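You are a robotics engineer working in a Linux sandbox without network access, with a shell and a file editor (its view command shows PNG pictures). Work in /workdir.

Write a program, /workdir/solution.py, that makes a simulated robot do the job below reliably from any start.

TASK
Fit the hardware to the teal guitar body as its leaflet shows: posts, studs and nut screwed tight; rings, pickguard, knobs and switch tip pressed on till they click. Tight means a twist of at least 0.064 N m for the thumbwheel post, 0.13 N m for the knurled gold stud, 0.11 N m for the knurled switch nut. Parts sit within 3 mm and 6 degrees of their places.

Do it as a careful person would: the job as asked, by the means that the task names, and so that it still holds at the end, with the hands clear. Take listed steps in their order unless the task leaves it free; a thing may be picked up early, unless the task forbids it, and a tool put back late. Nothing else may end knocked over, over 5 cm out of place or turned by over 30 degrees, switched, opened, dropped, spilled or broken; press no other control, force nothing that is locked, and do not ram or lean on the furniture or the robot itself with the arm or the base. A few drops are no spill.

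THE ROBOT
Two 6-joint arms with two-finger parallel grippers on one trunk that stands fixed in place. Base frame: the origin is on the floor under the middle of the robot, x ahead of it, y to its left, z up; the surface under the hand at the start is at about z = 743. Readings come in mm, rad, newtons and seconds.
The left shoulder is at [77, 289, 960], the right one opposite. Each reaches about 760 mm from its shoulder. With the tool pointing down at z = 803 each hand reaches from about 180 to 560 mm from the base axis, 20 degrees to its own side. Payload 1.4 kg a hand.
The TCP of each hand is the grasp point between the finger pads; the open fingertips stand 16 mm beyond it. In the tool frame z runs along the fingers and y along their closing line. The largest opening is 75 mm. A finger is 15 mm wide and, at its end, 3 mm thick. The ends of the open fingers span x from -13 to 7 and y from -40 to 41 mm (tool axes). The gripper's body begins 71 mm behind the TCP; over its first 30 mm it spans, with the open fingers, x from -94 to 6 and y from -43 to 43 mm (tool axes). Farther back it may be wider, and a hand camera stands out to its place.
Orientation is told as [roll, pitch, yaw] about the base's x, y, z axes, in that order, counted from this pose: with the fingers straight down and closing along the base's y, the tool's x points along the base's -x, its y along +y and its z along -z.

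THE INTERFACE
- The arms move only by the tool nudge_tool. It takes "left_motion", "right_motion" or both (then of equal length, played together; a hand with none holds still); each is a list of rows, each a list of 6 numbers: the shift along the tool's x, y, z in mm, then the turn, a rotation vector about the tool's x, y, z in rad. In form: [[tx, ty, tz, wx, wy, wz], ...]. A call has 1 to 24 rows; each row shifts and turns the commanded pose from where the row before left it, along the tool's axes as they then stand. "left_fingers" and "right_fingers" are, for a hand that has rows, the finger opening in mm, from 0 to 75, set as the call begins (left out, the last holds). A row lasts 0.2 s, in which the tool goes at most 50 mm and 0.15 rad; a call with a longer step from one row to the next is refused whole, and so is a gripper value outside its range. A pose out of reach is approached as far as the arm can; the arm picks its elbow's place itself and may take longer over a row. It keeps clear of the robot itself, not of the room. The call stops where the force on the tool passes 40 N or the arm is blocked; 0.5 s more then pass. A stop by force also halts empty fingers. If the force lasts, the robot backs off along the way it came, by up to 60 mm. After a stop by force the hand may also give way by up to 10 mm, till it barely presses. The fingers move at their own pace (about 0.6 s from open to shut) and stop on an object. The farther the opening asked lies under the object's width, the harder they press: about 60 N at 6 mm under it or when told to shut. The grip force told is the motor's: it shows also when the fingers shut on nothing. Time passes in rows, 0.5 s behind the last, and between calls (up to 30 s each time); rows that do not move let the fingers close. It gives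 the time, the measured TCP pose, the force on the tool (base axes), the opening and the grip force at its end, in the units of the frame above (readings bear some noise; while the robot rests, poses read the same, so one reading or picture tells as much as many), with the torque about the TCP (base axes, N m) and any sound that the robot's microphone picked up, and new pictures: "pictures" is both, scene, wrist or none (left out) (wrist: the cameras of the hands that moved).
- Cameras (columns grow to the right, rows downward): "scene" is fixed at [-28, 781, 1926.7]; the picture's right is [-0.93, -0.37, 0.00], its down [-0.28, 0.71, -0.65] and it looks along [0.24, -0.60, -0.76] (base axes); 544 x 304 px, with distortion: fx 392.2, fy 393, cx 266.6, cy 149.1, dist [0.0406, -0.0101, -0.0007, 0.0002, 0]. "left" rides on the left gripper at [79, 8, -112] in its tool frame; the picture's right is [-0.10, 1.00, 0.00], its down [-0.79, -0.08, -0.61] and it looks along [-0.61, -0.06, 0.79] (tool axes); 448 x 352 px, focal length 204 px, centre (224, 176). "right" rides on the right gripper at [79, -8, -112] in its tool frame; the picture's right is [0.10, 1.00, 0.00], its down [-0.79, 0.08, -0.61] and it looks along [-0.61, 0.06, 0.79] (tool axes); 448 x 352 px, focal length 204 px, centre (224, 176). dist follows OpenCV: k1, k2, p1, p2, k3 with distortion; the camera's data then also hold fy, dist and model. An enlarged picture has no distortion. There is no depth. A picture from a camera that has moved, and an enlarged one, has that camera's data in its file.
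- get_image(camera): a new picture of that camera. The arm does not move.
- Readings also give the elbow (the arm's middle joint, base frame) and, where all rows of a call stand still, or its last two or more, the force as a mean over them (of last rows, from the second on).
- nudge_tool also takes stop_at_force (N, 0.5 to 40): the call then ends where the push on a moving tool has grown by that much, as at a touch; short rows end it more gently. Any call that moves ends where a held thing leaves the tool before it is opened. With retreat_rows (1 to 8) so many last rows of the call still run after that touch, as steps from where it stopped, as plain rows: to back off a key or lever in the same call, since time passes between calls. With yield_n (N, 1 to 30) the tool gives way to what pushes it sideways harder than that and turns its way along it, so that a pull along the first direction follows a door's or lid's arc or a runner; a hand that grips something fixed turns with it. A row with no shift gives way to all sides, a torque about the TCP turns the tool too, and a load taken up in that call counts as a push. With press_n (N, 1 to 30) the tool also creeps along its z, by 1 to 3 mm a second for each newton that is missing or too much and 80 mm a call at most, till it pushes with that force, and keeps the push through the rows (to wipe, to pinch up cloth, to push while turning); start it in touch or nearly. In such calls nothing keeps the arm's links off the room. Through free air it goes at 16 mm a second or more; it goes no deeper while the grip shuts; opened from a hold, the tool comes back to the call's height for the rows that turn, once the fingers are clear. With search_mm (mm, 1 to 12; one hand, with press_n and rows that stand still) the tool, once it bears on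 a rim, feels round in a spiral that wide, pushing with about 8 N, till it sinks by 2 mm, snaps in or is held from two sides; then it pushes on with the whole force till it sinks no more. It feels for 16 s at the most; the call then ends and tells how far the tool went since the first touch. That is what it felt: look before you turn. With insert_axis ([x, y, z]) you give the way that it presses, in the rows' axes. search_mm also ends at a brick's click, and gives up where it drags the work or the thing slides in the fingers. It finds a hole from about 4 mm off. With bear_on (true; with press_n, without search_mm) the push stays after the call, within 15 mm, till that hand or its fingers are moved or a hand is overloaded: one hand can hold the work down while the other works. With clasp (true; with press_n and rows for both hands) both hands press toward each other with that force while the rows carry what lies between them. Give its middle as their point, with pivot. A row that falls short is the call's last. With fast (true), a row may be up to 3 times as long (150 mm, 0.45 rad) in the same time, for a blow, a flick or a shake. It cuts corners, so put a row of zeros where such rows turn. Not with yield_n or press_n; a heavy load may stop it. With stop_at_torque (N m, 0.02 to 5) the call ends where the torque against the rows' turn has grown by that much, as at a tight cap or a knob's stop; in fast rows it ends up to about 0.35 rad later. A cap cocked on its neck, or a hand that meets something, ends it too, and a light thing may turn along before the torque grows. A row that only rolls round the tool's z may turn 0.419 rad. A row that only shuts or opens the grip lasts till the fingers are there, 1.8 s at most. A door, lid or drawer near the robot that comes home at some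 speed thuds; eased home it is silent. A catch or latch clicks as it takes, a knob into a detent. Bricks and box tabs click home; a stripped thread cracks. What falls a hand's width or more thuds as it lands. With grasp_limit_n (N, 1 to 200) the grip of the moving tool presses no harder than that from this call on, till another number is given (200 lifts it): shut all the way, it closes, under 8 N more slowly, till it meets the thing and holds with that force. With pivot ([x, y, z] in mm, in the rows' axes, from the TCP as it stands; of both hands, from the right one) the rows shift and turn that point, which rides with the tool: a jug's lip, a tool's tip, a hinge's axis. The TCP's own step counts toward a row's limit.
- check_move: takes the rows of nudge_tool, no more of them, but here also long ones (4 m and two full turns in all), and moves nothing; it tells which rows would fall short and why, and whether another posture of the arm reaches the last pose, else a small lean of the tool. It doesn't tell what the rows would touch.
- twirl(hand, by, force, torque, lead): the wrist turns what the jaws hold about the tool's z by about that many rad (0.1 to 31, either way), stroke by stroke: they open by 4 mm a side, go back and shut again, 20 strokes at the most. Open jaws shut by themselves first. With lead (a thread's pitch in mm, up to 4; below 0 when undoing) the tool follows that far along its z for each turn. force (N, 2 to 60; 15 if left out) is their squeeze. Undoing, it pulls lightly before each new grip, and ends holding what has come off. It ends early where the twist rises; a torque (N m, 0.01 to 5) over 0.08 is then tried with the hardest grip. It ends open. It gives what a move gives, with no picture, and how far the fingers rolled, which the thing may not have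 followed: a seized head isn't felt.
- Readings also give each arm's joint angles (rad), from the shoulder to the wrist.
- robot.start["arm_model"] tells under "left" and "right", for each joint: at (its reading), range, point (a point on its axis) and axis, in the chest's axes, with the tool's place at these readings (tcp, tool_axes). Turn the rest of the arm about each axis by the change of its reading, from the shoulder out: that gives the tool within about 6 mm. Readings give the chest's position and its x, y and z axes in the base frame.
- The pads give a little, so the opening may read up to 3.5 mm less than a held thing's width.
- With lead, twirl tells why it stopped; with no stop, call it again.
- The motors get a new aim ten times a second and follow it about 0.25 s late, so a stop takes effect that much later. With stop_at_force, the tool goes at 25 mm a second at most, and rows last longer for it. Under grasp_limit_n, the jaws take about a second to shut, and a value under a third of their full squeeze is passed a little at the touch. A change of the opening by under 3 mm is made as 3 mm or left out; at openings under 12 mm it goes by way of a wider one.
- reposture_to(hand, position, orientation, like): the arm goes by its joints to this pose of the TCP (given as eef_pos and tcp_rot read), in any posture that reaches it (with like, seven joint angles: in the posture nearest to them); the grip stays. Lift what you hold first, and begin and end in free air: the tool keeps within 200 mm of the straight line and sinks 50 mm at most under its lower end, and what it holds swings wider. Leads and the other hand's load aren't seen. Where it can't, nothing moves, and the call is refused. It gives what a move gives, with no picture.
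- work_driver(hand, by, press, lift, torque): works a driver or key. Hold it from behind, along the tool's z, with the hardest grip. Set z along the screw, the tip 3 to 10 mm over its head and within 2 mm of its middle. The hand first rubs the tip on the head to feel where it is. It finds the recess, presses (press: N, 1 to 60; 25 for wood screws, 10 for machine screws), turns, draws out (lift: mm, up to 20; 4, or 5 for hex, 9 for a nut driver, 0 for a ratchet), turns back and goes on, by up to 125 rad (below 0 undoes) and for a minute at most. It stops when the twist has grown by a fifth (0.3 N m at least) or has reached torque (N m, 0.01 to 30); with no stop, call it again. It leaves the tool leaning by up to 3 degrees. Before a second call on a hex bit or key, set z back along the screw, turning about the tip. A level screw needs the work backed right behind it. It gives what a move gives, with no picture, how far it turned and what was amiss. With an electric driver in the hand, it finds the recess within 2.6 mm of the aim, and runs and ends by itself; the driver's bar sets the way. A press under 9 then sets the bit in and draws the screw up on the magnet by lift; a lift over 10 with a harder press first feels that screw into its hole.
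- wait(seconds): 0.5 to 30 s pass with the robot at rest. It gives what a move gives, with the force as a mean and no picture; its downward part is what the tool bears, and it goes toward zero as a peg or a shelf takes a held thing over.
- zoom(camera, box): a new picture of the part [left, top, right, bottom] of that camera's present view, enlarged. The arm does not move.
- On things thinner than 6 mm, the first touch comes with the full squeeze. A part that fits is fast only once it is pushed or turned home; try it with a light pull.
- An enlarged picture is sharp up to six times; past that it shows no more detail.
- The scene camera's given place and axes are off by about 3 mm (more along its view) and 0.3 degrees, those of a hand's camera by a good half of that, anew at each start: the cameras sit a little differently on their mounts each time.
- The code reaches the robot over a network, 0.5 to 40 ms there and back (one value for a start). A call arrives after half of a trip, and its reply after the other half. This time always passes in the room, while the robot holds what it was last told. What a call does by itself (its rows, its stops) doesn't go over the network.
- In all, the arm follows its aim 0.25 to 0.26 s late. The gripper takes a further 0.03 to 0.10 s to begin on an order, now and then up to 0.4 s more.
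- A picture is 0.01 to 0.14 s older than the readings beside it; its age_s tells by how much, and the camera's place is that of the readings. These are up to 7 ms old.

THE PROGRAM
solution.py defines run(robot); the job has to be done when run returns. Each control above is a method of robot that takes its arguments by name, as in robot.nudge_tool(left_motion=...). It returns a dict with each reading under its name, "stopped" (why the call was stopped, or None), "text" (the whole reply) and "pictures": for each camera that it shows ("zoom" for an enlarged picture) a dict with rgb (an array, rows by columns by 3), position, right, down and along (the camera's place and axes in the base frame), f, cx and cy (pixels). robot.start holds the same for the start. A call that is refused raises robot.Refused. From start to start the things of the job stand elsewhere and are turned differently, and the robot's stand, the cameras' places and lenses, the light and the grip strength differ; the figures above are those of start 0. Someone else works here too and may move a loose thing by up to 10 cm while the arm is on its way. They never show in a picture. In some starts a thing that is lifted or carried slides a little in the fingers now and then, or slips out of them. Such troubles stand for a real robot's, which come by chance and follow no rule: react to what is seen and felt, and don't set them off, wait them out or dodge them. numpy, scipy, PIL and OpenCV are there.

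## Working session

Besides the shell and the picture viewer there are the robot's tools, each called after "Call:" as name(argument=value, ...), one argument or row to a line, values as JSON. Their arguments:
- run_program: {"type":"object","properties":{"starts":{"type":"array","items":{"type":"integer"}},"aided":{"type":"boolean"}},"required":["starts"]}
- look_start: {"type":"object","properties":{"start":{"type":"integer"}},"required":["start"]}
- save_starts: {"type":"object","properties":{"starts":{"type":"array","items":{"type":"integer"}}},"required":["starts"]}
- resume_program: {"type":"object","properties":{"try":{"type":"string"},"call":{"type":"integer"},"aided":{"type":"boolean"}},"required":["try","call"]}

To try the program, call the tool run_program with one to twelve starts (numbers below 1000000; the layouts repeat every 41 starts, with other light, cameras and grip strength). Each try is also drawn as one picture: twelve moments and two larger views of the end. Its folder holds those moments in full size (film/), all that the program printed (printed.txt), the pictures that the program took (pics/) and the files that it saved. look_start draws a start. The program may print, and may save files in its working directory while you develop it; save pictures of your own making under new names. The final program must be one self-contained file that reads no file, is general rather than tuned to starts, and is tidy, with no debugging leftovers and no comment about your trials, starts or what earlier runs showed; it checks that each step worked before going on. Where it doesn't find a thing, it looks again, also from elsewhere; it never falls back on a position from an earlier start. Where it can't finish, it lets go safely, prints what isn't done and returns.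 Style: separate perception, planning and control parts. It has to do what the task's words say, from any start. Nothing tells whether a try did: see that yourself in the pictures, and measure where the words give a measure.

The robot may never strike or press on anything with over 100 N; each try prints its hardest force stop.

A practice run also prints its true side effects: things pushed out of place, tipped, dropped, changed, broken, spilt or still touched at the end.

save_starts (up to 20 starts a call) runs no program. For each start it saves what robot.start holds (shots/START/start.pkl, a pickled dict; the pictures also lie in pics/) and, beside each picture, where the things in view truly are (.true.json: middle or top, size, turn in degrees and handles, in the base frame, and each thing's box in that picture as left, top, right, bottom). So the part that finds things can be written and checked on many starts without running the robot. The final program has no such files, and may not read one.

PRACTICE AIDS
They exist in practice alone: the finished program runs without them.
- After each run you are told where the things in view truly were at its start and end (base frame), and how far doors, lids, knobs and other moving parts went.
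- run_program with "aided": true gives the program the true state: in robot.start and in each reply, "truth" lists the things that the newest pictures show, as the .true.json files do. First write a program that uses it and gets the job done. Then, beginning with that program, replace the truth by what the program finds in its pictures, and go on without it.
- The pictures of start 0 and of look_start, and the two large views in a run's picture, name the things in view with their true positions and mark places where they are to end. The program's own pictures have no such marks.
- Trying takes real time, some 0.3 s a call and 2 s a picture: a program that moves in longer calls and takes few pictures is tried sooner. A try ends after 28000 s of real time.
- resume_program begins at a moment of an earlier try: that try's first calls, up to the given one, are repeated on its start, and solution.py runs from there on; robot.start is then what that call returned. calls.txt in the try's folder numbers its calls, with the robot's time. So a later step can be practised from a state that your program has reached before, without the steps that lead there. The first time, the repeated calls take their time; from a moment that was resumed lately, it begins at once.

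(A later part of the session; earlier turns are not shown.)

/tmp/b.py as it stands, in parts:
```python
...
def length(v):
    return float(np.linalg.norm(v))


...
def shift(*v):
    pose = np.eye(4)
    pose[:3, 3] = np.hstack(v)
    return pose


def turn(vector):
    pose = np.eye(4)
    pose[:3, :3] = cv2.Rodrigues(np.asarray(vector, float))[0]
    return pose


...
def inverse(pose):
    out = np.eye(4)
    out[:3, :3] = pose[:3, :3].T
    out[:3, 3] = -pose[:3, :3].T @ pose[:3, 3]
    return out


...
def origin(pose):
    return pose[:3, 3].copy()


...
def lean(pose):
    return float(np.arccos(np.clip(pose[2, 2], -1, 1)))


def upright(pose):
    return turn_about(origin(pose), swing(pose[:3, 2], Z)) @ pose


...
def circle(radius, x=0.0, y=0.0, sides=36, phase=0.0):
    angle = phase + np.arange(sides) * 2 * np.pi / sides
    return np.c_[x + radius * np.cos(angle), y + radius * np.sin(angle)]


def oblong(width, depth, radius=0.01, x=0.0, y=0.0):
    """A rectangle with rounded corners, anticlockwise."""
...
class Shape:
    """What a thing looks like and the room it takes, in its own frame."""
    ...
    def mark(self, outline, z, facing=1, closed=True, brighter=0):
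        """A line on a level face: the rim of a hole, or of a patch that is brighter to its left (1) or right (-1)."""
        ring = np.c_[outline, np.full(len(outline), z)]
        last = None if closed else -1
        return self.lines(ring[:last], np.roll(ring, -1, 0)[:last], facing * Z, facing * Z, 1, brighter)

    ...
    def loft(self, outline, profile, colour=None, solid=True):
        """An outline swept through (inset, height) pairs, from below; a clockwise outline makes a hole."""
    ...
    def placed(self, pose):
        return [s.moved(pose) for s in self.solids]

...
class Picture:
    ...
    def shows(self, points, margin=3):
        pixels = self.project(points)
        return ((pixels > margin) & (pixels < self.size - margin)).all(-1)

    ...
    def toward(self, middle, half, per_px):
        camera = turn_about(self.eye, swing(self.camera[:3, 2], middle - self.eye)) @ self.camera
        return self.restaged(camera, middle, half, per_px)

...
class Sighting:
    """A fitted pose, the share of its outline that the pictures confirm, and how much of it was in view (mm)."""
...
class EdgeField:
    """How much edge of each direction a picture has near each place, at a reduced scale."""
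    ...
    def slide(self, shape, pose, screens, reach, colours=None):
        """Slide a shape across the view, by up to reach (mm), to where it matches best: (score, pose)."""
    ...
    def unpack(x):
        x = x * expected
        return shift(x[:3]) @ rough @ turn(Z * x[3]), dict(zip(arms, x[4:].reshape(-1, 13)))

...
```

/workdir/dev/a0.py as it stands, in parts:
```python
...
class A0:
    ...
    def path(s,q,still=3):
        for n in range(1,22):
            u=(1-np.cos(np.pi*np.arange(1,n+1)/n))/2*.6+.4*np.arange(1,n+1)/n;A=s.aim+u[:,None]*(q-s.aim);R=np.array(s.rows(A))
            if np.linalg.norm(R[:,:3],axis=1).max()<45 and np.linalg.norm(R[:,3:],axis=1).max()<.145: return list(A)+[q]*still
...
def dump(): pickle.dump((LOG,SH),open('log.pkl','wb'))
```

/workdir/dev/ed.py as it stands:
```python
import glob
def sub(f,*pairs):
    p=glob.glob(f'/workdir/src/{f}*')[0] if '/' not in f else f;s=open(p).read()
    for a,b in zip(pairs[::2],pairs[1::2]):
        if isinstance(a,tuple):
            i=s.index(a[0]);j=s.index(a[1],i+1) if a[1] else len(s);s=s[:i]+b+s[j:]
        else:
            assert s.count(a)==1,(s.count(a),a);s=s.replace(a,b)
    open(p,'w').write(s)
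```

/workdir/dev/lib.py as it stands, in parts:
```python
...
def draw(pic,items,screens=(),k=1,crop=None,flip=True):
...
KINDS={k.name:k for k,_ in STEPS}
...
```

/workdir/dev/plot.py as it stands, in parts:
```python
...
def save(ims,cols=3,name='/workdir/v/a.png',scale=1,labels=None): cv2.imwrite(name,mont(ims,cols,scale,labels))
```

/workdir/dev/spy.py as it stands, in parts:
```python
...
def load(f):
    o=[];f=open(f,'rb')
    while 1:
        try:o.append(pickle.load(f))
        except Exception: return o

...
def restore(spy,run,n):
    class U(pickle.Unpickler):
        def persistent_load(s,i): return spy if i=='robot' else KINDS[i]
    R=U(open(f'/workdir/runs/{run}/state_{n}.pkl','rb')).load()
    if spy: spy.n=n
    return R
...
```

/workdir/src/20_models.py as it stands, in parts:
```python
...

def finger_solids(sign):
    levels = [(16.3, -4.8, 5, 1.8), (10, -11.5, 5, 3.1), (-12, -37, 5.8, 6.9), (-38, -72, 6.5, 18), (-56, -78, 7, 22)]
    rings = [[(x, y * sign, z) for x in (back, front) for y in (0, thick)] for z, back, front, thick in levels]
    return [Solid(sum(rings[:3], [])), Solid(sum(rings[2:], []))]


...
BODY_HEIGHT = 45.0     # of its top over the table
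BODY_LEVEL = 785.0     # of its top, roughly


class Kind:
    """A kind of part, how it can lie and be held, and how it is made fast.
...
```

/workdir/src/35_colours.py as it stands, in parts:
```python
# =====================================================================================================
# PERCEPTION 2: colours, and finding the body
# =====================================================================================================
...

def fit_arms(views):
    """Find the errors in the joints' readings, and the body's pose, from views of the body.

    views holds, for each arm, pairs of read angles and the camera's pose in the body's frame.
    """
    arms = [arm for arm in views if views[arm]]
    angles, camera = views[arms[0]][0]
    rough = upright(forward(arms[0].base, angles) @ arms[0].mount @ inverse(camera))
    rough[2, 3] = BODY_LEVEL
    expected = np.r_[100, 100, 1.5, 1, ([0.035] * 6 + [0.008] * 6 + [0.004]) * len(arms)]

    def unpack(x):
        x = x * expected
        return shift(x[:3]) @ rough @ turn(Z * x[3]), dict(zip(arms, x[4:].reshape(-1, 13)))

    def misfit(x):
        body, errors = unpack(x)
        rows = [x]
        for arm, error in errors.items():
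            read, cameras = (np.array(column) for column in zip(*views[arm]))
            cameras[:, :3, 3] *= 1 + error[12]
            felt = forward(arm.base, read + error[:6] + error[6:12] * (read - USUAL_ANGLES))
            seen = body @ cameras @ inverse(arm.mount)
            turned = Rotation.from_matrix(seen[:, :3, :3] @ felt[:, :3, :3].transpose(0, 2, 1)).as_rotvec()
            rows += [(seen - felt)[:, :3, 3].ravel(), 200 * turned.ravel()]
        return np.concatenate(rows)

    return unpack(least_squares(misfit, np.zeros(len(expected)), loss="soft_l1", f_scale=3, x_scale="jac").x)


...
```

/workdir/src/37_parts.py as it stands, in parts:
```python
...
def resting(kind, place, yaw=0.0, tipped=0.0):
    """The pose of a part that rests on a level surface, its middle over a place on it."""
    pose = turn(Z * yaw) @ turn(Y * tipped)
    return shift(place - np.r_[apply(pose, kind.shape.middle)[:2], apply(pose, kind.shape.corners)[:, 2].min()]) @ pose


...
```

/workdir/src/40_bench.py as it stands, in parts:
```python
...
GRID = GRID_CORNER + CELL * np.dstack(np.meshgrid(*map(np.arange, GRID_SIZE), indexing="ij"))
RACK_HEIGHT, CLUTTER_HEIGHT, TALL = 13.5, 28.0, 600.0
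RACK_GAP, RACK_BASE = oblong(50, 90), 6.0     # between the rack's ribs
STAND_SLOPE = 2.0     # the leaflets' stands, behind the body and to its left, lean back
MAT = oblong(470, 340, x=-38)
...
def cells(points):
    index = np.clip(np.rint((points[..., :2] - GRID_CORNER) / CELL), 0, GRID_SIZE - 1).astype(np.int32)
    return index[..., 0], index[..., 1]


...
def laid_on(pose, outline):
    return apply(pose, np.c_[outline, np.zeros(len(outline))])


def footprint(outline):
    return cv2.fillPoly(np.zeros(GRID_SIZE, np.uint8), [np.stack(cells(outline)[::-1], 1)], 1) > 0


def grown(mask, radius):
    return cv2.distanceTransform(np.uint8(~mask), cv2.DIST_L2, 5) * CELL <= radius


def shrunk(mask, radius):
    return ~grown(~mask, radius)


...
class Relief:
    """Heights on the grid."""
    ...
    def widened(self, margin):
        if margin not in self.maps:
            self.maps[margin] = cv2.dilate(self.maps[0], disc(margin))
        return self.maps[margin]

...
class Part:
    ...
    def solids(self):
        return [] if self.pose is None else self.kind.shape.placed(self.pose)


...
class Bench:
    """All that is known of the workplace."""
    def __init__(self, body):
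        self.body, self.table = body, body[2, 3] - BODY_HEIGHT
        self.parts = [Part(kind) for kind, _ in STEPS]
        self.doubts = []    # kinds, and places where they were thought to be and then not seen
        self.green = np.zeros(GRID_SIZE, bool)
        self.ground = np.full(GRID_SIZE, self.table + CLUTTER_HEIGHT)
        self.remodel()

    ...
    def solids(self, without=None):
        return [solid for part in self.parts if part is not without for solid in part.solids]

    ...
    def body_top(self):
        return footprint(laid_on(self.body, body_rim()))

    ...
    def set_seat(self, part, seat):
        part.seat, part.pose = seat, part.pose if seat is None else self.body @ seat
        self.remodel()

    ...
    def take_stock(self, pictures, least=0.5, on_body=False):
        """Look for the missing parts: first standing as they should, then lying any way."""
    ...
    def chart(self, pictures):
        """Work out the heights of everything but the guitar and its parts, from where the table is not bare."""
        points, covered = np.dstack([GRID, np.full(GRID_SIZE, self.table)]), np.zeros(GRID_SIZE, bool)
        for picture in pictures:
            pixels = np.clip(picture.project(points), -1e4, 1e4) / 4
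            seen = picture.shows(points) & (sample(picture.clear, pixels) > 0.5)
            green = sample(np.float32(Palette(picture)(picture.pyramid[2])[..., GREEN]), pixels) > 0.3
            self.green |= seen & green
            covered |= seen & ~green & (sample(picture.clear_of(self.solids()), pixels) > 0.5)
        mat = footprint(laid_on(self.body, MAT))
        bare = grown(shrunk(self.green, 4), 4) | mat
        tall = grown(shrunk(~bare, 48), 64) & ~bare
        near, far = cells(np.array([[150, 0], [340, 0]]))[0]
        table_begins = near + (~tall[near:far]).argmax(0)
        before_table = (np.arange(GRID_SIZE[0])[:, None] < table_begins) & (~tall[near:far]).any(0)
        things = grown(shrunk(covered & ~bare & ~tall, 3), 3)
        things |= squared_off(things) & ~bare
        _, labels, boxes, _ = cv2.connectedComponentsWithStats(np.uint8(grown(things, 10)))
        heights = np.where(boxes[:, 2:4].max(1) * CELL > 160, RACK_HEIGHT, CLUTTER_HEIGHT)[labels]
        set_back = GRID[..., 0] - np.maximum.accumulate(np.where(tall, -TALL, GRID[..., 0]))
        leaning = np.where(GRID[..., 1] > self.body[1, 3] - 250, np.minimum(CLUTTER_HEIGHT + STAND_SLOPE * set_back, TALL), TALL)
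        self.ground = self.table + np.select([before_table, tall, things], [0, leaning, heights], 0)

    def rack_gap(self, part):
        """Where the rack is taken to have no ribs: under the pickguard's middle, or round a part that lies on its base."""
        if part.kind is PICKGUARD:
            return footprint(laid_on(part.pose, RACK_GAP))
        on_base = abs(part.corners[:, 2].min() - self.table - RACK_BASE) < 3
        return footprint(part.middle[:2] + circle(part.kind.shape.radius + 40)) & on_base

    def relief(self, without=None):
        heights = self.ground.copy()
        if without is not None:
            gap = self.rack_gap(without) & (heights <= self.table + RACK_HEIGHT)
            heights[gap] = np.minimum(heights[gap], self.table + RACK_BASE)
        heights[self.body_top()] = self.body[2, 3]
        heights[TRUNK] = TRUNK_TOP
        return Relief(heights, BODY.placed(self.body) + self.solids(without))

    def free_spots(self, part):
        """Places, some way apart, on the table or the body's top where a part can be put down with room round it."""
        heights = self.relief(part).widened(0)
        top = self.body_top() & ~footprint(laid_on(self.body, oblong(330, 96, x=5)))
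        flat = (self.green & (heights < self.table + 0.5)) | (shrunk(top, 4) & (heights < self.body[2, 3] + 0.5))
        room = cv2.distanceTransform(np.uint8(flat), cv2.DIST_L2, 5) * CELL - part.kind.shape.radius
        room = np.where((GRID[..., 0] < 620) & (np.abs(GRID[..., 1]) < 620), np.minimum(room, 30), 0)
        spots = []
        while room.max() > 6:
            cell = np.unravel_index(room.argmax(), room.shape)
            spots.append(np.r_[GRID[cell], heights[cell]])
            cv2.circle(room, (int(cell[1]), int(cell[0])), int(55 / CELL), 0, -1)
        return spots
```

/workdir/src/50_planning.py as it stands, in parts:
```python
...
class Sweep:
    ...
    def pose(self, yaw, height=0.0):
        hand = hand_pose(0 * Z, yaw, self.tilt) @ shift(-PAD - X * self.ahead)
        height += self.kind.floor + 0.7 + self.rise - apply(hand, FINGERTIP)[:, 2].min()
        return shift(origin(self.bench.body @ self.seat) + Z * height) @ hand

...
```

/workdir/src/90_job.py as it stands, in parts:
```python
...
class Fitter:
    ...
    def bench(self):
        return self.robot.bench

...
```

```bash
cd /workdir/dev && cat > d108.py <<'EOF'
from d104 import *; from plot import *
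RUNS={int(r.split('start')[1]):r for r in sorted(os.listdir('/workdir/runs')) if r[:3] in('033','034','035')}
def first(st):
    run=RUNS[st];k=min(int(re.findall(r'state_(\d+)',f)[0]) for f in glob.glob(f'/workdir/runs/{run}/state_*.pkl'))
    f=f'/workdir/v/survey{st}.pkl'
    if not os.path.exists(f): pickle.dump([d for d in load(f'/workdir/runs/{run}/pics.pkl') if d['tag']=='survey'][:7],open(f,'wb'))
    F=restore(None,run,k)
    for p in F.bench.parts: p.__dict__.setdefault('snags',[])
    return F,[unpack(d['pic']) for d in pickle.load(open(f,'rb'))]
def rack(L=200,W=64,H=5.5,ribs=(-60.5,-.5,58,82),top=13.5):
    s = Shape(2).loft(oblong(L, W), [(0, 0), (0, H)])
    for x in ribs: s.loft(oblong(6,44,x=x),[(0,H),(0,top)])
    for g in (-1,1): s.mark(circle(3.2,94*g,26*g,12),H+.5)
    return s
if __name__=='__main__':
  R=rack();ims=[]
  for st in range(20):
    F,P=first(st);b=F.bench;g=b.body@shift(326,118,-45);out=[]
    for p in P[4:6]:
        fld=EdgeField(p,100/p.f)
        sc,q=max((fld.slide(R,g@turn(Z*y),b.solids(),15) for y in(-.03,0,.03)),key=lambda s:s[0])
        s=fit(R,q,[p],b.solids(),((6,6,2),(.015,.015,.1)),(12,8,4,3));out.append((s.support,s.pose))
        if st in(3,10,16,17): ims.append(cv2.resize(draw(p.toward(origin(s.pose),120,.4),[(R,s.pose)],b.solids()),(450,450)))
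    pg=next(p for p in b.parts if p.kind is PICKGUARD)
    say(st,*[x for sup,T in out for x in(sup,six(inverse(g)@T)[[0,1,2,5]])],six(inverse(out[1][1])@pg.pose)[[0,1,2,5]])
  save(ims,4)
EOF
python d108.py 2>&1 | head -c 4000
```

```text
0 0.91 [-4.36  0.76  1.25  0.18] 0.9 [-4.62  1.71  1.25  0.17] [-29.14  -0.56  12.59  -0.19]
1 0.9 [-4.79 -1.38  0.47  0.29] 0.92 [-3.23 -0.5   1.11  0.15] [-9.42 -3.2  13.54 -1.95]
2 0.91 [-2.05 -3.09  2.08  0.23] 0.87 [-1.63 -2.69  1.22  0.14] [-29.99   0.3   13.01   0.13]
3 0.9 [-4.94 -2.2  -1.24  0.12] 0.89 [-1.39 -0.3  -0.05 -0.17] [-34.09  -5.52  13.63  -1.77]
4 0.89 [-3.76 -1.31  2.04  0.22] 0.89 [-1.59 -0.22  1.62  0.15] [-28.24   9.3   13.87  -0.4 ]
5 0.91 [-4.31 -1.23  0.68  0.18] 0.93 [-3.81  1.21  0.37  0.08] [-29.97   0.18  13.3   -0.  ]
6 0.9 [-4.09 -0.53  1.51 -0.01] 0.91 [-3.7   2.78  1.48 -0.15] [-29.66  -2.93  12.19  -0.3 ]
7 0.9 [-1.83 -2.03  2.91 -0.21] 0.86 [-2.34 -0.15  1.76 -0.18] [-30.19  -0.19  14.35  -0.22]
8 0.87 [-2.96 -1.79  0.8   0.1 ] 0.9 [-3.41 -0.36  0.74 -0.09] [-29.96  -0.26  14.14   0.24]
9 0.9 [-4.09 -1.61  2.62  0.15] 0.85 [-3.17  0.24  3.68  0.09] [-27.36  -0.96  11.7   -5.4 ]
10 0.87 [-2.56 -1.48  1.33  0.3 ] 0.88 [-1.95 -1.05 -0.31  0.11] [-33.73   8.15  13.97  -4.9 ]
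11 0.87 [-3.49 -0.76  2.24  0.06] 0.89 [-3.3   0.47  1.5   0.14] [-28.63   4.96  13.35   5.97]
12 0.86 [-4.62 -2.17  1.5   0.11] 0.88 [-2.46 -1.52  0.57 -0.07] [-37.48   8.82  13.42  -0.37]
13 0.89 [-3.61 -3.03  0.19  0.2 ] 0.92 [-1.99 -1.29  0.33  0.11] [-29.16  -0.74  13.81  -0.82]
14 0.85 [-4.08 -0.24  0.91  0.12] 0.83 [-2.55  0.73  1.29  0.04] [-31.26  -0.77  13.08  -0.1 ]
15 0.87 [-4.16 -1.17  0.97  0.12] 0.91 [-3.22 -0.55  0.54  0.07] [-22.03  -2.35  13.94   0.6 ]
16 0.88 [-5.31 -2.96 -0.37  0.27] 0.89 [-1.67 -1.9  -0.66  0.01] [ 3.41  2.93 14.25  2.81]
17 0.89 [-2.66 -2.18  1.87  0.06] 0.91 [-2.2  -0.85  1.21 -0.08] [-29.94  -0.29  14.39   0.1 ]
18 0.86 [-3.49 -2.32  0.19  0.09] 0.91 [-1.64 -0.31  1.21  0.04] [-29.9   -0.16  14.21   0.07]
19 0.91 [-5.85 -0.35  1.93  0.05] 0.92 [-4.6   0.48  2.45  0.05] [-30.74  -0.49  12.33  -0.21]
```

```bash
cd /workdir && cat src/45_closeup.py src/80_skills.py
```

```text
# =====================================================================================================
# PERCEPTION 5: close looks with a hand's camera
# =====================================================================================================

def find_again(bench, part, picture, reach):
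    """The best fit of a part that may be reach (mm) from where it is thought to be."""
    kind, far, screens = part.kind, reach > 6, bench.around(part, part.middle)
    guesses = variations(kind, part.pose, (0.06,) * far)
    find = locate(kind, guesses, picture, Palette(picture), reach, (4, 0.05) if far else (1.5, 0.03), screens)
    return best_attitude(find, picture, bench.level_at(find.middle), screens) if far and not part.fast else find


def adopt(part, find, least):
    """Give a part the pose of a find: spun as it was where that cannot be seen, and upright unless it clearly leans."""
    kind, pose = part.kind, find.pose
    say('  part', 'sup', find.support, 'hue', find.hue, 'merit', find.merit, 'moved', find.middle - part.middle, 'lean', lean(find.pose), 'z', find.pose[2, 3])  #D
    if max(find.merit, 0.78 * find.form * (lean(pose) < 2.5 or find.hue > 0.3)) < least:
        raise Lost(f"the {kind.name} is not where it was")
    if lean(pose) * kind.shape.radius < 1.0:
        pose = turn_about(find.middle, swing(pose[:3, 2], Z)) @ pose
    spin = heading(inverse(pose) @ part.pose)
    part.pose = pose @ turn(Z * (spin - wrap(spin, 2 * np.pi / kind.folds) if kind.folds else spin))


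def sight_part(arm, bench, part, reach, least=0.45):
    picture = arm.picture_of(part.corners, reach + 8)
    find = find_again(bench, part, picture, reach)
    keep('part', picture, kind=part.kind.name, pose=find.pose, guess=part.pose, tool=arm.tool, reach=reach)  #D
    adopt(part, find, least)


def sight_grip(arm, loose=0.5, screens=()):
    """Measure how the held part sits in the fingers, where it may have slid or turned; return the picture."""
    kind = arm.held.kind
    if arm.empty:
        raise Lost(f"the {kind.name} has slipped out of the fingers")
    picture, tool = arm.picture_of(apply(arm.tool @ arm.grip, kind.shape.corners), 7), arm.tool
    axes = np.kron(np.eye(2), tool[:3, :3])
    prior = axes @ np.diag((loose * np.array([1, 0.6, 1, 0.015, 0.05, 0.015])) ** -2) @ axes.T
    per_mm = picture.f / 145
    reaches = [round(reach * per_mm) for reach in (3, 1.6, 0.9) if reach < 2 * loose] + [4, 3]
    sighting = fit(kind.shape, tool @ arm.grip, [picture], screens, prior, reaches)
    if sighting.support < 0.75:
        pairs = [pair for pair in product(np.arange(-4, 5) * 0.12, repeat=2) if 0 in pair or sighting.support < 0.5]
        guesses = [tool @ turn_about(PAD, Y * droop) @ turn_about(PAD, arm.grip[:3, 2] * spin) @ arm.grip for droop, spin in pairs]
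        slid = locate(kind, guesses, picture, Palette(picture), 9, prior * (loose / 4) ** 2, screens, 3)
        slid = fit(kind.shape, slid.pose, [picture], screens, prior, reaches)
        say('  slid?', sighting.support, slid.support)  #D
        if slid.support > sighting.support + 0.08:
            sighting = slid
    say('  grip', 'sup', sighting.support, 'change', six(inverse(arm.grip) @ inverse(tool) @ sighting.pose), 'y', apply(inverse(tool) @ sighting.pose, kind.shape.middle))  #D
    keep('grip', picture, kind=kind.name, pose=sighting.pose, guess=tool @ arm.grip, tool=tool)  #D
    if sighting.support < 0.25:
        raise Trouble(f"it is not clear how the {kind.name} sits in the fingers")
    arm.grip, arm.held.pose = inverse(tool) @ sighting.pose, sighting.pose
    return picture


def sight_body(arm, bench, place, loose, close=(), screens=()):
    """Measure the body's pose round a place on it."""
    picture = arm.picture_of(apply(bench.body, [place]), 75)
    guess = bench.body
    if loose > 2:
        guess = EdgeField(picture, 150 / picture.f).slide(bench.guitar, guess, screens, 3 * loose)[1]
    level = turn_about(apply(guess, place), swing(guess[:3, 2], Z)) @ guess
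    sighting = fit(bench.guitar, guess, [picture], screens, (loose, (0.006, 0.006, 0.02)), (9, 5, 3), level, place)
    if close:
        sighting = fit(bench.guitar, sighting.pose, [picture, *close], screens, (loose, (0.006, 0.006, 0.02)), (3,), level, place)
    say('  body', 'sup', sighting.support, 'moved', apply(sighting.pose, place) - apply(bench.body, place), np.degrees(rotvec(sighting.pose @ inverse(level))))  #D
    keep('body', picture, pose=sighting.pose, guess=guess, tool=arm.tool)  #D
    if sighting.support < 0.35:
        raise Trouble("the body is not where it was")
    bench.move_body(sighting.pose)


def sight_seated(arm, bench, part, seat, loose):
    """Look at a part that was let go in its seat; it is on the seat's axis unless the picture clearly tells otherwise."""
    kind = part.kind
    picture = arm.picture_of(part.corners, 5 * loose + 8)
    sight_body(arm, bench, origin(seat), loose, [picture], part.solids)
    home = bench.body @ seat
    highest = np.clip((inverse(home) @ part.pose)[2, 3], kind.rest, kind.entries[0] - 3) + 4
    guesses = [home @ shift(Z * height) for height in np.arange(0, highest, 1.5)]
    find = locate(kind, guesses, picture, Palette(picture), 0, ((0.5, 0.5, 1.5), 0.02), bench.around(part, part.middle), 2)
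    say('  seated', find.support, six(inverse(bench.body @ seat) @ find.pose))  #D
    if find.support < 0.6 and not part.fast:
        astray = find_again(bench, part, picture, 5 * loose)
        find = astray if astray.support > find.support + 0.2 else find
    keep('seated', picture, kind=kind.name, pose=find.pose, guess=part.pose, tool=arm.tool, home=bench.body @ seat)  #D
    adopt(part, find, 0.3 if part.fast else 0.4)
# =====================================================================================================
# CONTROL 3: taking, placing, pressing and screwing
# =====================================================================================================

WRIST_DRAG = 0.2     # N m that the wrist's friction may add to the torque that it tells
PAD_GIVE = 2.0       # mm by which the opening reads less than what is held
PRESSES = (16, 23, 29, 33)
RUB_RADIUS, RUB_TURNS = 3.5, 3
SWEEP_WEIGHTS = np.diag([0.6, 0.6, 0.8, 20, 20, 15])


class Hand:
    """What one arm can do with one part."""

    def __init__(self, robot, arm, part):
        self.robot, self.arm, self.bench, self.part, self.kind = robot, arm, robot.bench, part, part.kind

    # ---- taking and letting go

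    def depth(self, grasp):
        """How far the fingers reach below the part's top in a grasp."""
        return self.part.corners[:, 2].max() - apply(self.part.pose @ grasp, FINGERTIP)[:, 2].min()

    def above(self, grasp, height):
        return within_reach(self.arm, self.part.pose @ grasp, height)

    def rise(self, height, speed=8):
        self.arm.glide(within_reach(self.arm, self.arm.tool, height), speed)

    def lift(self, height):
        """Raise the held part, unless it turns out to be fast on the body."""
        arm, start = self.arm, self.arm.tool
        self.rise(height, 5)
        say(' lifted', height, arm.tool[2, 3] - start[2, 3], arm.force)  #D
        if arm.force[2] < -9 or (arm.force[2] < -5 and arm.tool[2, 3] < start[2, 3] + height - 7):
            arm.glide(start, 4, free=False)
            self.part.fast = True
            raise Trouble(f"the {self.kind.name} does not come free")

    def approach(self, grasp, width):
        """Look at the part from over a grasp, with the fingers out of the way if there is room for that."""
        pose = self.above(grasp, self.depth(grasp) + 36)
        roomy = self.bench.relief(self.part).clearance(apply(pose, finger_points(75)), 24) > 0
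        try:
            self.robot.travel(self.arm, pose, 75 if roomy else width + 2 * PICK_GAP)
        except Trouble:
            self.part.misses.append(grasp)
            raise
        sight_part(self.arm, self.bench, self.part, 18)

    def straddle(self, grasp, opening):
        """Lower the open fingers round the part."""
        arm = self.arm
        for height, tolerances in ((self.depth(grasp) + 6, (2, 2, 4)), (0, (1.3, 1.3, 0.8))):
            weights = np.diag(1 / np.r_[tolerances, 0.04, 0.04, 0.03 if self.kind.folds else 0.1])
            arm.glide(self.above(grasp, height + 1), 7, opening=opening if height else None)
            for _ in range(3):
                arm.settle(self.above(grasp, height), PAD, weights, 5)
                sight_part(arm, self.bench, self.part, 5)
                say(' take', height, arm.miss(self.above(grasp, height), PAD)[:3], arm.force)  #D
                miss = length(weights @ arm.miss(self.above(grasp, height), PAD))
                if miss < 1.4:
                    break
            if miss > np.clip(1.25 * self.depth(grasp) - 1.5, 4, 6):
                raise Trouble(f"the fingers do not get round the {self.kind.name}")

    def shut(self, narrowest, widest):
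        """Shut the fingers; tell whether they hold something of about the right width."""
        arm = self.arm
        arm.play([arm.aim], 0)
        say(' closed', arm.opening, narrowest, widest, arm.force)  #D
        arm.width = arm.opening + PAD_GIVE
        return narrowest < arm.width < widest

    def seize(self, grasp, width):
        arm = self.arm
        thin = self.depth(grasp) < 4
        self.part.misses.append(grasp)
        self.straddle(inverse(self.part.pose) @ self.above(grasp, 2 * thin), width + 2 * PICK_GAP)
        if thin:
            arm.push(self.above(grasp, 0), PAD, 4)
        if not self.shut(0.45 * width + 1, width + 6):
            raise Lost(f"the fingers missed the {self.kind.name}")
        self.part.misses, self.part.snags = [], []
        arm.held, arm.grip = self.part, inverse(arm.tool) @ self.part.pose
        arm.grip = shift(-Y * apply(arm.grip @ grasp, PAD)[1]) @ arm.grip

    def take(self, grasp, width):
        self.seize(grasp, width)
        self.lift(16)
        sight_grip(self.arm, 1.0)

    def let_go(self):
        """Open the fingers and draw them up along their pads, so that neither scoops the part up."""
        arm = self.arm
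        self.part.pose, arm.held = arm.tool @ arm.grip, None
        gap = finger_room(shift(Z) @ arm.tool, arm.width, self.bench.beside(self.part))
        clear = within_reach(arm, arm.tool @ shift(-35 * Y * arm.tool[2, 1]), 35)
        arm.glide(clear, 8, opening=arm.width + 2 * max(gap, RELEASE_GAP), fingers_first=True)

    def fall(self):
        """How the held part's foot shifts, per rad, when the shoulder alone lowers it."""
        arm = self.arm
        return jacobian_at(arm.base, arm.angles, origin(arm.tool @ arm.grip))[:3] @ SHOULDER

    def lower(self, depth):
        self.arm.step(SHOULDER * depth / -self.fall()[2], False, 4)

    def put_down(self, target):
        arm = self.arm
        target = handiest(arm, target, self.bench.relief(self.part), fitting=False)
        self.robot.travel(arm, within_reach(arm, target @ inverse(arm.grip), 20))
        sight_grip(arm, 1.0)
        arm.glide(within_reach(arm, target @ inverse(arm.grip), 7), 6)
        self.lower(17)
        say(' down', six(inverse(target) @ arm.tool @ arm.grip), (arm.aim - arm.links) * 1e3, arm.lead_at(arm.motors)[1] * 1e3)  #D
        arm.relax()
        self.let_go()
        sight_part(arm, self.bench, self.part, 10)

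    def plan_drag(self):
        cost, start, way = best_drag(self.bench, self.arm, self.part)
        if np.isinf(cost):
            raise Trouble(f"the hands have no way to move the {self.kind.name}")
        return start, way

    def draw_nearer(self):
        """Slide a part that cannot well be gripped where it lies along the table with the shut fingertips; tell which way."""
        arm, part = self.arm, self.part
        self.approach(self.plan_drag()[0], 0)
        start, way = self.plan_drag()
        arm.play([arm.aim], 0)
        self.robot.travel(arm, self.above(start, self.depth(start) + 14))
        sight_part(arm, self.bench, part, 8)
        arm.glide(self.above(start, 0), 5)
        low = self.above(start, -11)
        arm.follow(np.vstack([arm.line(arm.tool, low, 3), arm.line(low, shift(way) @ low, 5)]), free=False)
        keep('drag', arm.picture_of(part.corners, 40), kind=self.kind.name, pose=shift(way * .7) @ part.pose)  #D
        part.pose = shift(0.7 * way) @ part.pose
        part.misses.clear()
        self.rise(40)
        return way

    # ---- fitting; a seat is the fitted part's pose in the body's frame

    def offset(self, seat):
        """The part's pose in its seat's frame."""
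        return inverse(self.bench.body @ seat) @ (self.part.pose if self.arm.held is None else self.arm.tool @ self.arm.grip)

    def look(self, seat, loose=1.0):
        """Measure the part's offset from its seat."""
        arm, bench, part = self.arm, self.bench, self.part
        if arm.held is None:
            sight_seated(arm, bench, part, seat, loose)
        else:
            picture = sight_grip(arm, min(loose / 2, 1), bench.around(part, origin(arm.tool)))
            sight_body(arm, bench, origin(seat), loose, [picture], part.solids)
        say(' at', six(self.offset(seat)), 'F', arm.force, 'open', arm.opening)  #D
        return self.offset(seat)

    def over(self, seat, height):
        """The tool's pose with the held part so high over its seat."""
        return self.bench.body @ seat @ shift(Z * height) @ inverse(self.arm.grip)

    def bring(self, seat):
        """Carry the part over its seat; return the seat, turned as suits the hand."""
        body = self.bench.body
        seat = inverse(body) @ handiest(self.arm, body @ seat, self.bench.relief(self.part), fitting=True)
        self.robot.travel(self.arm, within_reach(self.arm, self.over(seat, self.kind.entries[0]), 12))
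        self.look(seat, 4)
        return seat

    def aim(self, seat, level, height=2.6):
        """Hold the part so high over a level that the shoulder alone would lower it onto its seat's axis there."""
        arm, kind = self.arm, self.kind
        tolerance = 0.35 if kind in HUMBUCKERS else 1.5 if level > 20 else 0.5
        drift = self.fall() / -self.fall()[2]
        weights = np.diag([1 / tolerance, 1 / tolerance, 1.4 / height, 40, 40, 0.8 * kind.shape.radius / tolerance if kind.folds else 4])
        weights[:2, 2] = drift[:2] / tolerance
        for _ in range(3):
            pose = shift(-drift * height) @ self.over(seat, level)
            if length(weights @ arm.miss(pose, origin(arm.grip))) < 1.25:
                break
            arm.settle(pose, origin(arm.grip), weights, 6)
            if self.is_past(seat, level):
                break

    def rub(self, seat, level):
        """Lead the held part round in a spiral while it bears lightly on a level, for it to drop in."""
        shares = np.linspace(0, 1, 23)[1:]
        radii = RUB_RADIUS * np.interp(shares, (0, 0.8, 1), (0.2, 1, 0.1))
        spiral = [shift(apply(turn(Z * 2 * np.pi * RUB_TURNS * share), X * radius)) for share, radius in zip(shares, radii)]
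        self.arm.follow(self.arm.through(spiral @ self.over(seat, min(level, self.offset(seat)[2, 3]) - 2.5)), free=False)

    def is_past(self, seat, level):
        """Whether the held part has got by a level over its seat."""
        place = origin(self.look(seat))
        way = level - self.kind.rest
        return place[2] < level - min(4 if self.kind.clicks else 1.8, way / 2) and length(place[:2]) < (5 if way > 3 else 1.5)

    def enter(self, seat, level):
        """Lower the held part past a level over its seat at which it meets the body."""
        arm = self.arm
        for _ in range(5):
            arm.glide(self.over(seat, level + 3.5), 5)
            self.look(seat)
            self.aim(seat, level)
            self.lower(arm.tool[2, 3] - self.over(seat, level - 7)[2, 3])
            for rubs in range(3):
                if rubs:
                    self.rub(seat, level)
                if self.is_past(seat, level):
                    return
                say(' MISSED')  #D
            arm.relax(2)
            self.lift(6)
        raise Trouble(f"the {self.kind.name} does not go in")

    def press(self, seat, force):
        """Push the held part down and ease off again; tell how high over its seat it is then."""
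        arm = self.arm
        with suppress(Stopped):
            arm.push(self.over(seat, self.offset(seat)[2, 3]), origin(arm.grip), force)
        say(' pressed', force, arm.force, arm.sounds, six(inverse(self.bench.body @ seat) @ arm.tool @ arm.grip))  #D
        arm.relax(4)
        return self.look(seat)[2, 3]

    def insert(self, seat):
        """Lead the held part down to where it rests in its seat; one that clicks is pressed home."""
        arm, kind = self.arm, self.kind
        arm.sounds.clear()
        for level in kind.entries:
            self.enter(seat, level)
        arm.glide(self.over(seat, kind.rest), 4, free=False)
        self.look(seat)
        for force in (4, 7, 10):
            if self.press(seat, force) < kind.rest + 2.5:
                break
        if self.offset(seat)[2, 3] > kind.caught and not arm.clicked:
            raise Trouble(f"the {kind.name} sticks on its way down")
        for force in PRESSES:
            if kind.clicks and not arm.clicked:
                self.press(seat, force)
        if kind.clicks and not arm.clicked:
            raise Trouble(f"the {kind.name} does not click")

    # ---- screwing

    def stroke(self, sweep, start, end, sink=0.0, pace=0.14, **options):
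        """Turn the hand about the part's axis, from one yaw to another."""
        shares = np.linspace(0, 1, int(abs(end - start) / pace) + 2)[1:]
        self.arm.follow(self.arm.through([sweep.pose(start + share * (end - start), -share * sink) for share in shares]), **options)

    def holds_against(self, sweep, torque):
        """Twist the gripped part a little farther; tell whether it stands the torque."""
        for yaw in sweep.yaw - np.arange(1, 11) * 0.025:
            self.stroke(sweep, yaw, yaw, rest=0, free=False)
            say('  twist', (self.arm.aim - self.arm.motors)[5] * 1e3, sweep.yaw, self.arm.moment, self.arm.force)  #D
            if self.arm.moment[2] > torque:
                return True
        return False

    def take_hold(self, sweep):
        """Shut the fingers on the part at the beginning of a sweep, unless they would catch something else."""
        arm = self.arm
        if arm.settle(sweep.pose(sweep.first), PAD, SWEEP_WEIGHTS, 5) > 2:
            return False
        if self.shut(sweep.width - 2.5, sweep.width + 1.5):
            return True
        arm.play([arm.aim], sweep.opening)
        return False

    def turn_once(self, sweep):
        """Turn the gripped part through a sweep; tell whether it stood the torque from the start."""
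        torque = self.kind.torque + WRIST_DRAG
        try:
            self.stroke(sweep, sweep.first, sweep.last, 0.8, rest=0, free=False, stop_at_torque=torque)
        except Stopped:
            say('  stopped', sweep.yaw, sweep.first, sweep.last)  #D
            return sweep.first - sweep.yaw < 0.35 and self.holds_against(sweep, torque)
        return False

    def reach_round(self, seat, sweep):
        """Lower the open fingers round a part in its thread, at the beginning of a sweep."""
        arm = self.arm
        self.robot.travel(arm, sweep.pose(sweep.first, 22), sweep.opening + 10)
        sweep.rise = max(sweep.rise, 0.7 * self.look(seat, 4)[2, 3])
        for height in (9, 0.5):
            arm.glide(sweep.pose(sweep.first, height), 6, opening=sweep.opening)
            arm.settle(sweep.pose(sweep.first, height), PAD, SWEEP_WEIGHTS, 5)
            self.look(seat)

    def swing_back(self, sweep):
        self.stroke(sweep, sweep.yaw, sweep.first, pace=0.28, opening=sweep.opening, fingers_first=True, fast=True)

    def slacken(self, seat, sweep):
        """Turn the part back by a few strokes."""
        sweep.first, sweep.last = sweep.last, sweep.first
        self.reach_round(seat, sweep)
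        for _ in range(3):
            if self.take_hold(sweep):
                self.stroke(sweep, sweep.first, sweep.last, rest=0, free=False)
                self.swing_back(sweep)
        self.rise(20)

    def screw(self, seat, sweep):
        """Turn the part in, stroke by stroke, till a fresh grip cannot turn it or it sinks under a sweep that is high."""
        arm, lowest = self.arm, sweep.rise
        self.reach_round(seat, sweep)
        turned, unseen, holds, slips = 0.0, 0.0, 0, 0
        while turned < 70 and slips < 5:
            sweep.rise = max(lowest, 0.7 * self.offset(seat)[2, 3])
            if lowest and self.offset(seat)[2, 3] < lowest - 1.2:
                return self.rise(20)
            if not self.take_hold(sweep):
                slips += 1
                self.look(seat)
                continue
            if self.turn_once(sweep):
                holds += 1
                arm.relax()
                if self.look(seat)[2, 3] < 1.6 or holds == 3:
                    arm.grip = inverse(arm.tool) @ self.part.pose
                    return self.let_go()
            angle = max(sweep.first - sweep.yaw, 0.3)
            turned, unseen, slips = turned + angle, unseen + angle, 0
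            say(' stroke', turned, sweep.first, sweep.last, sweep.opening, arm.moment, arm.force, arm.opening)  #D
            self.swing_back(sweep)
            if unseen > 3.5:
                unseen = 0.0
                self.look(seat)
        raise Trouble(f"the {self.kind.name} does not get tight")
```

```bash
cd /workdir/dev && cat > e95.py <<'EOF'
from ed import sub
sub('20','''def finger_solids(sign):''','''def rack_shape():
    s = Shape(2).loft(oblong(200, 64), [(0, 0), (0, 5.5)])
    for x in (-60.5, -0.5, 58, 82):
        s.loft(oblong(6, 44, x=x), [(0, 5.5), (0, 13.5)])
    return s


def finger_solids(sign):''',
'''BODY_LEVEL = 785.0     # of its top, roughly
''','''BODY_LEVEL = 785.0     # of its top, roughly
RACK = rack_shape()    # it bears the pickguard and stands beyond the body's neck
RACK_PLACE = (323, 117, -BODY_HEIGHT)
''')
sub('35','''def fit_arms(views):''','''def find_rack(body, pictures, screens):
    """The solids of the rack, if a picture shows it."""
    guess, sightings = body @ shift(RACK_PLACE), []
    for picture in pictures:
        if picture.shows(origin(guess)):
            slid = EdgeField(picture, 100 / picture.f).slide(RACK, guess, screens, 20)[1]
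            sightings.append(fit(RACK, slid, [picture], screens, ((6, 6, 2), (0.005, 0.005, 0.1)), (12, 8, 4, 3)))
    best = max(sightings, key=lambda sighting: sighting.support, default=Sighting(guess))
    say('rack', best.support, six(inverse(guess) @ best.pose))  #D
    return RACK.placed(shift(Z) @ best.pose) if best.support > 0.6 else []


def fit_arms(views):''',
'# PERCEPTION 2: colours, and finding the body','# PERCEPTION 2: finding the body and the rack, and the errors of the arms')
sub('40','''RACK_HEIGHT, CLUTTER_HEIGHT, TALL = 13.5, 28.0, 600.0
RACK_GAP, RACK_BASE = oblong(50, 90), 6.0     # between the rack's ribs
''','''BLOCK_HEIGHT, CLUTTER_HEIGHT, TALL = 13.5, 28.0, 600.0
''',
'''        self.green = np.zeros(GRID_SIZE, bool)
''','''        self.green, self.rack = np.zeros(GRID_SIZE, bool), []
''',
'''        mat = footprint(laid_on(self.body, MAT))
        bare = grown(shrunk(self.green, 4), 4) | mat
''','''        self.rack = self.rack or find_rack(self.body, pictures, self.solids())
        known = Relief(np.full(GRID_SIZE, self.table), self.rack)
        bare = grown(shrunk(self.green, 4), 4) | footprint(laid_on(self.body, MAT)) | (known.widened(8) > self.table + 1)
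''','160, RACK_HEIGHT,','160, BLOCK_HEIGHT,',
'''        self.ground = self.table + np.select(''','''        self.ground = known.widened(0) + np.select(''',
('    def rack_gap','    def relief'),'',
('''        if without is not None:
            gap''','        heights[self.body_top()]'),'',
'''        flat = (self.green & (heights < self.table + 0.5)) |''','''        table = shrunk(grown(shrunk(self.green, 4), 34), 30)    # with the places that parts hid
        flat = (table & (heights < self.table + 0.5)) |''')
EOF
python e95.py && cat > d109.py <<'EOF'
from d108 import *
ims=[]
for st in map(int,sys.argv[1:]):
    F,P=first(st);b=F.bench;b.rack=[];b.green[:]=0;b.chart(P)
    for (k,seat) in STEPS[:9]:
        p=next(p for p in b.parts if p.kind is k and p.seat is None);b.set_seat(p,seat)
    ring=next(p for p in b.parts if p.kind is RING)
    h=b.relief().widened(0)-b.table;im=cv2.applyColorMap(np.uint8(np.clip(h*4,0,255)),2);im[~shrunk(grown(shrunk(b.green, 4), 34), 30)&(h<.5)]=(80,80,80)
    for s in b.free_spots(ring): c=cells(s);cv2.circle(im,(int(c[1]),int(c[0])),3,(255,255,255),-1)
    ims.append(np.ascontiguousarray(im[::-1,::-1][40:400,60:800]))
save(ims,2)
EOF
python d109.py 3 16 17 9 2 13 2>&1 | head -c 2000
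```

```text
rack 0.89 [-1.98 -1.23 -1.16  0.04 -0.08  0.13]
rack 0.89 [ 1.36 -0.9  -0.65  0.03 -0.68  0.05]
rack 0.9 [ 0.84  0.15  1.21  0.05 -0.82 -0.01]
rack 0.89 [-1.21 -0.7   2.86 -0.16 -0.61  0.19]
rack 0.91 [ 0.83 -2.17  2.35 -0.3  -1.    0.27]
rack 0.92 [ 1.04 -0.29  0.34  0.03 -0.9   0.15]
```

View /workdir/v/a.png

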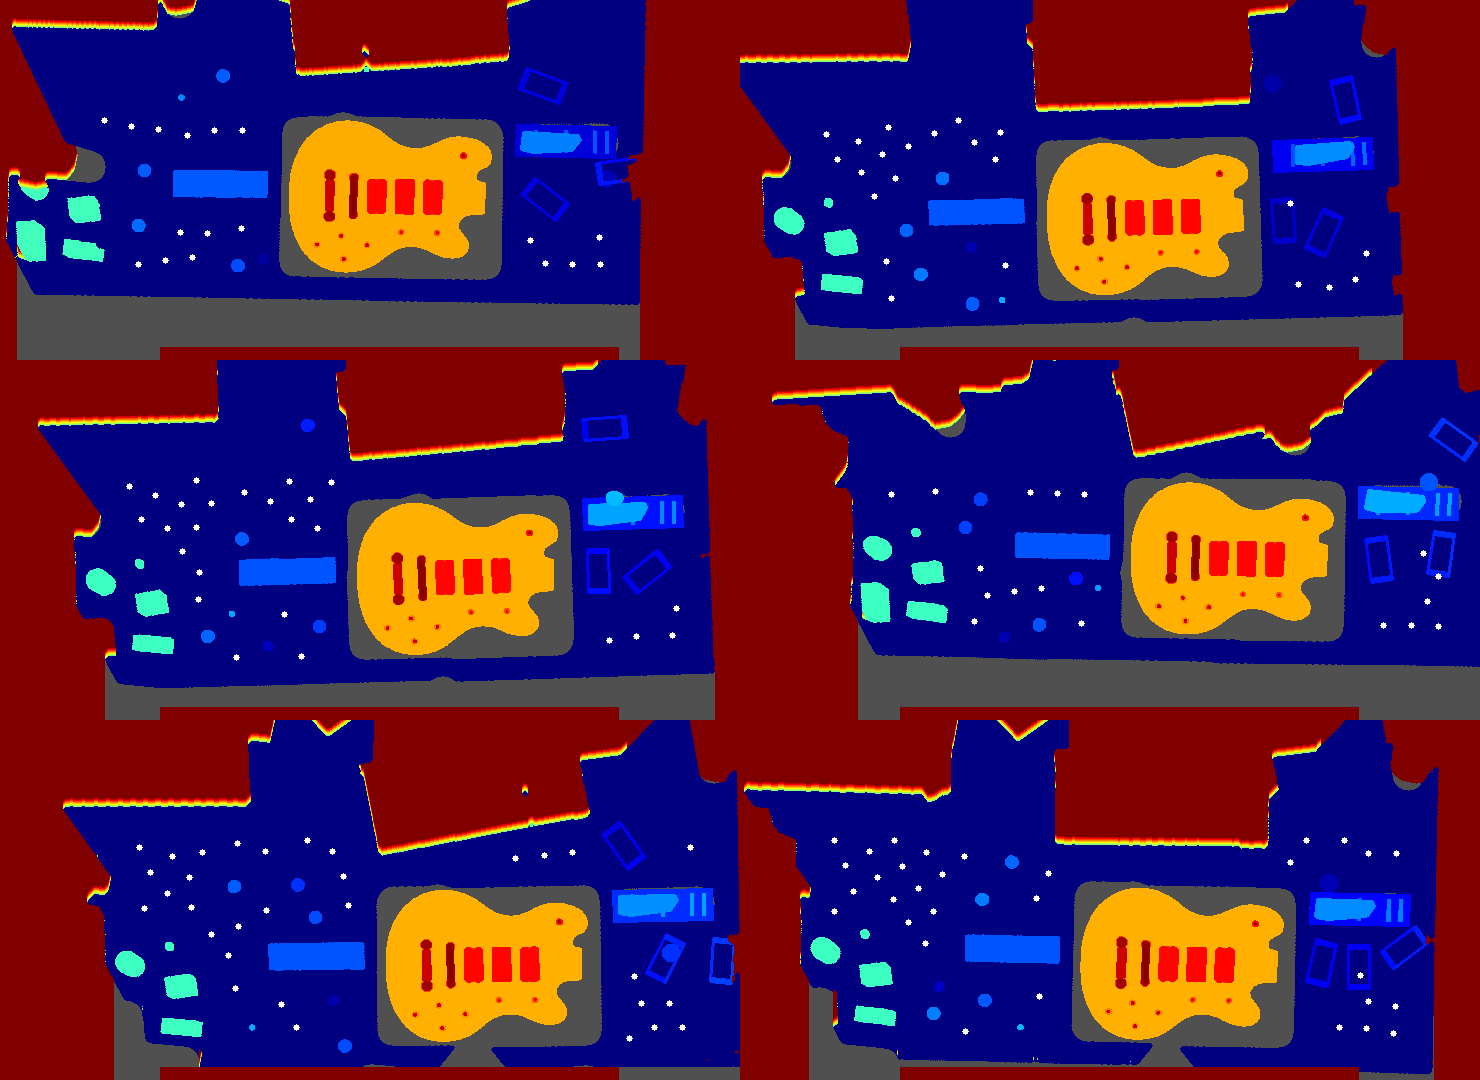

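```bash
cd /workdir/dev && cat > e96.py <<'EOF'
from ed import sub
sub('35','shift(Z) @ best.pose','shift(Z) @ upright(best.pose)')
sub('40','''        tall = grown(shrunk(~bare, 48), 64) & ~bare
''','''        tall = grown(shrunk(~bare, 48), 64) & ~bare & (Relief(np.zeros(GRID_SIZE), self.solids()).widened(2) == 0)
''')
sub('10','''        """Points and colours of the patches that an eye sees."""
        p = self.patches
''','''        """Points and colours of the patches that an eye sees and that face up, into the light."""
        p = self.patches[self.patches[:, 3:6] @ pose[2, :3] > 0.5]
''')
sub('20','''(1.0, 22.2), (2.1, 22.5)])
''','''(1.0, 22.2), (2.1, 22.5)], STEEL)
''')
sub('37','''        poses.append(resting(kind, place, yaws[scores[:, row, column].argmax()], tipped))
''','''        poses += [resting(kind, place, yaws[scores[:, row, column].argmax()] + way, tipped) for way in ways]
''','''    while len(poses) < 6:
''','''    ways = (0, np.pi) if kind.folds and 0 < tipped < 3 else (0,)
    for _ in range(6):
''')
EOF
python e96.py; cat > d110.py <<'EOF'
from d108 import *
import lib
for st in map(int,sys.argv[1:]):
    F,P=first(st);b=F.bench;old=[(p.kind,p.middle,lean(p.pose)) for p in b.parts if p.pose is not None]
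    L=[];lib.say=lambda*a:L.append(a);n=Bench(b.body);t=time.time();n.take_stock(P)
    d=[(min([(length(m-p.middle),abs(l-lean(p.pose))) for k,m,l in old if k is p.kind],default=(99,9)),p.kind.name) for p in n.parts if p.pose is not None]
    print(st,round(time.time()-t),'miss',[p.kind.name for p in n.missing],20-len(old),'diff',[(round(a),round(l,1),k) for (a,l),k in d if a>4 or l>.2],'low',[(a[1],round(float(a[2]),2)) for a in sorted(L,key=lambda a:a[2])[:2]],flush=True)
EOF
python - <<'EOF'
from lib import *
for k in KINDS.values(): print(k.name,[(tuple(np.round(r[:3],1).tolist()),int(r[3]),int(c)) for r,c in zip(*np.unique(np.round(k.shape.patches[:,3:7]),axis=0,return_counts=True))] if k.folds else '')
EOF
(python d110.py 0 1 2 3 4 5 6 7 8 9 > /tmp/a.txt 2>&1 & python d110.py 10 11 12 13 14 15 16 17 18 19 > /tmp/b.txt 2>&1; wait); cat /tmp/a.txt /tmp/b.txt | head -c 4000
```

```text
thumbwheel post 
tailpiece [((-1.0, 0.0, 0.0), 2, 2), ((-0.0, -1.0, 0.0), 2, 2), ((0.0, 0.0, 1.0), 2, 21), ((-0.0, 1.0, 0.0), 2, 2), ((1.0, -0.0, 0.0), 2, 2)]
gold stud 
bridge [((0.0, 0.0, 1.0), 2, 6), ((0.0, 0.0, 1.0), 5, 12)]
black humbucker [((-1.0, -1.0, 0.0), 4, 2), ((-1.0, -0.0, 0.0), 4, 2), ((-1.0, 1.0, 0.0), 4, 2), ((-0.0, -1.0, 0.0), 4, 2), ((-0.0, -0.0, -1.0), 2, 12), ((0.0, 0.0, 1.0), 4, 20), ((-0.0, 1.0, 0.0), 4, 2), ((1.0, -1.0, 0.0), 4, 2), ((1.0, -0.0, 0.0), 4, 2), ((1.0, 1.0, 0.0), 4, 2)]
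silver humbucker [((-1.0, -1.0, 0.0), 5, 1), ((-1.0, -0.0, 0.0), 5, 2), ((-1.0, 1.0, 0.0), 5, 1), ((0.0, -1.0, 0.0), 5, 1), ((-0.0, -0.0, -1.0), 2, 12), ((0.0, 0.0, 1.0), 5, 20), ((0.0, 1.0, 0.0), 5, 1), ((1.0, -1.0, 0.0), 5, 1), ((1.0, -0.0, 0.0), 5, 2), ((1.0, 1.0, 0.0), 5, 1)]
cream humbucker [((-1.0, -1.0, 0.0), 4, 2), ((-1.0, -0.0, 0.0), 4, 2), ((-1.0, 1.0, 0.0), 4, 2), ((-0.0, -1.0, 0.0), 4, 2), ((-0.0, -0.0, -1.0), 2, 12), ((0.0, 0.0, 1.0), 1, 20), ((-0.0, 1.0, 0.0), 4, 2), ((1.0, -1.0, 0.0), 4, 2), ((1.0, -0.0, 0.0), 4, 2), ((1.0, 1.0, 0.0), 4, 2)]
pickup ring [((0.0, 0.0, 1.0), 1, 18)]
pickguard [((0.0, 0.0, 1.0), 1, 12)]
black knob 
amber knob 
switch plate 
switch nut 
switch tip 
0 61 miss [] 0 diff [] low [('silver humbucker', 0.8), ('black knob', 0.8)]
1 59 miss [] 0 diff [] low [('switch nut', 0.76), ('thumbwheel post', 0.79)]
2 41 miss [] 0 diff [(4, 0.6, 'gold stud')] low [('gold stud', 0.82), ('switch nut', 0.83)]
3 54 miss ['thumbwheel post'] 0 diff [] low [('switch plate', 0.57), ('pickup ring', 0.71)]
4 33 miss [] 0 diff [(5, 0.0, 'tailpiece')] low [('silver humbucker', 0.81), ('black knob', 0.81)]
5 31 miss [] 0 diff [] low [('amber knob', 0.78), ('gold stud', 0.82)]
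6 36 miss [] 0 diff [(4, 0.1, 'bridge')] low [('black knob', 0.82), ('cream humbucker', 0.85)]
7 41 miss [] 0 diff [(6, 0.0, 'black knob'), (4, 0.0, 'amber knob'), (7, 0.0, 'switch tip')] low [('pickup ring', 0.7), ('black humbucker', 0.74)]
8 45 miss [] 0 diff [(561, 0.0, 'switch nut')] low [('switch nut', 0.64), ('tailpiece', 0.77)]
9 36 miss [] 0 diff [] low [('thumbwheel post', 0.78), ('black knob', 0.79)]
10 36 miss [] 0 diff [] low [('black knob', 0.85), ('thumbwheel post', 0.86)]
11 46 miss [] 0 diff [] low [('thumbwheel post', 0.66), ('gold stud', 0.84)]
12 43 miss [] 0 diff [] low [('pickup ring', 0.63), ('switch plate', 0.77)]
13 37 miss [] 0 diff [] low [('thumbwheel post', 0.82), ('thumbwheel post', 0.84)]
14 40 miss [] 0 diff [] low [('switch nut', 0.69), ('black humbucker', 0.78)]
15 56 miss [] 0 diff [] low [('switch nut', 0.78), ('cream humbucker', 0.78)]
16 57 miss [] 0 diff [(5, 0.0, 'amber knob')] low [('cream humbucker', 0.66), ('bridge', 0.8)]
17 37 miss [] 0 diff [] low [('amber knob', 0.78), ('black knob', 0.81)]
18 34 miss [] 0 diff [(4, 0.0, 'black knob')] low [('switch nut', 0.78), ('thumbwheel post', 0.79)]
19 39 miss [] 0 diff [] low [('thumbwheel post', 0.75), ('amber knob', 0.87)]
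```

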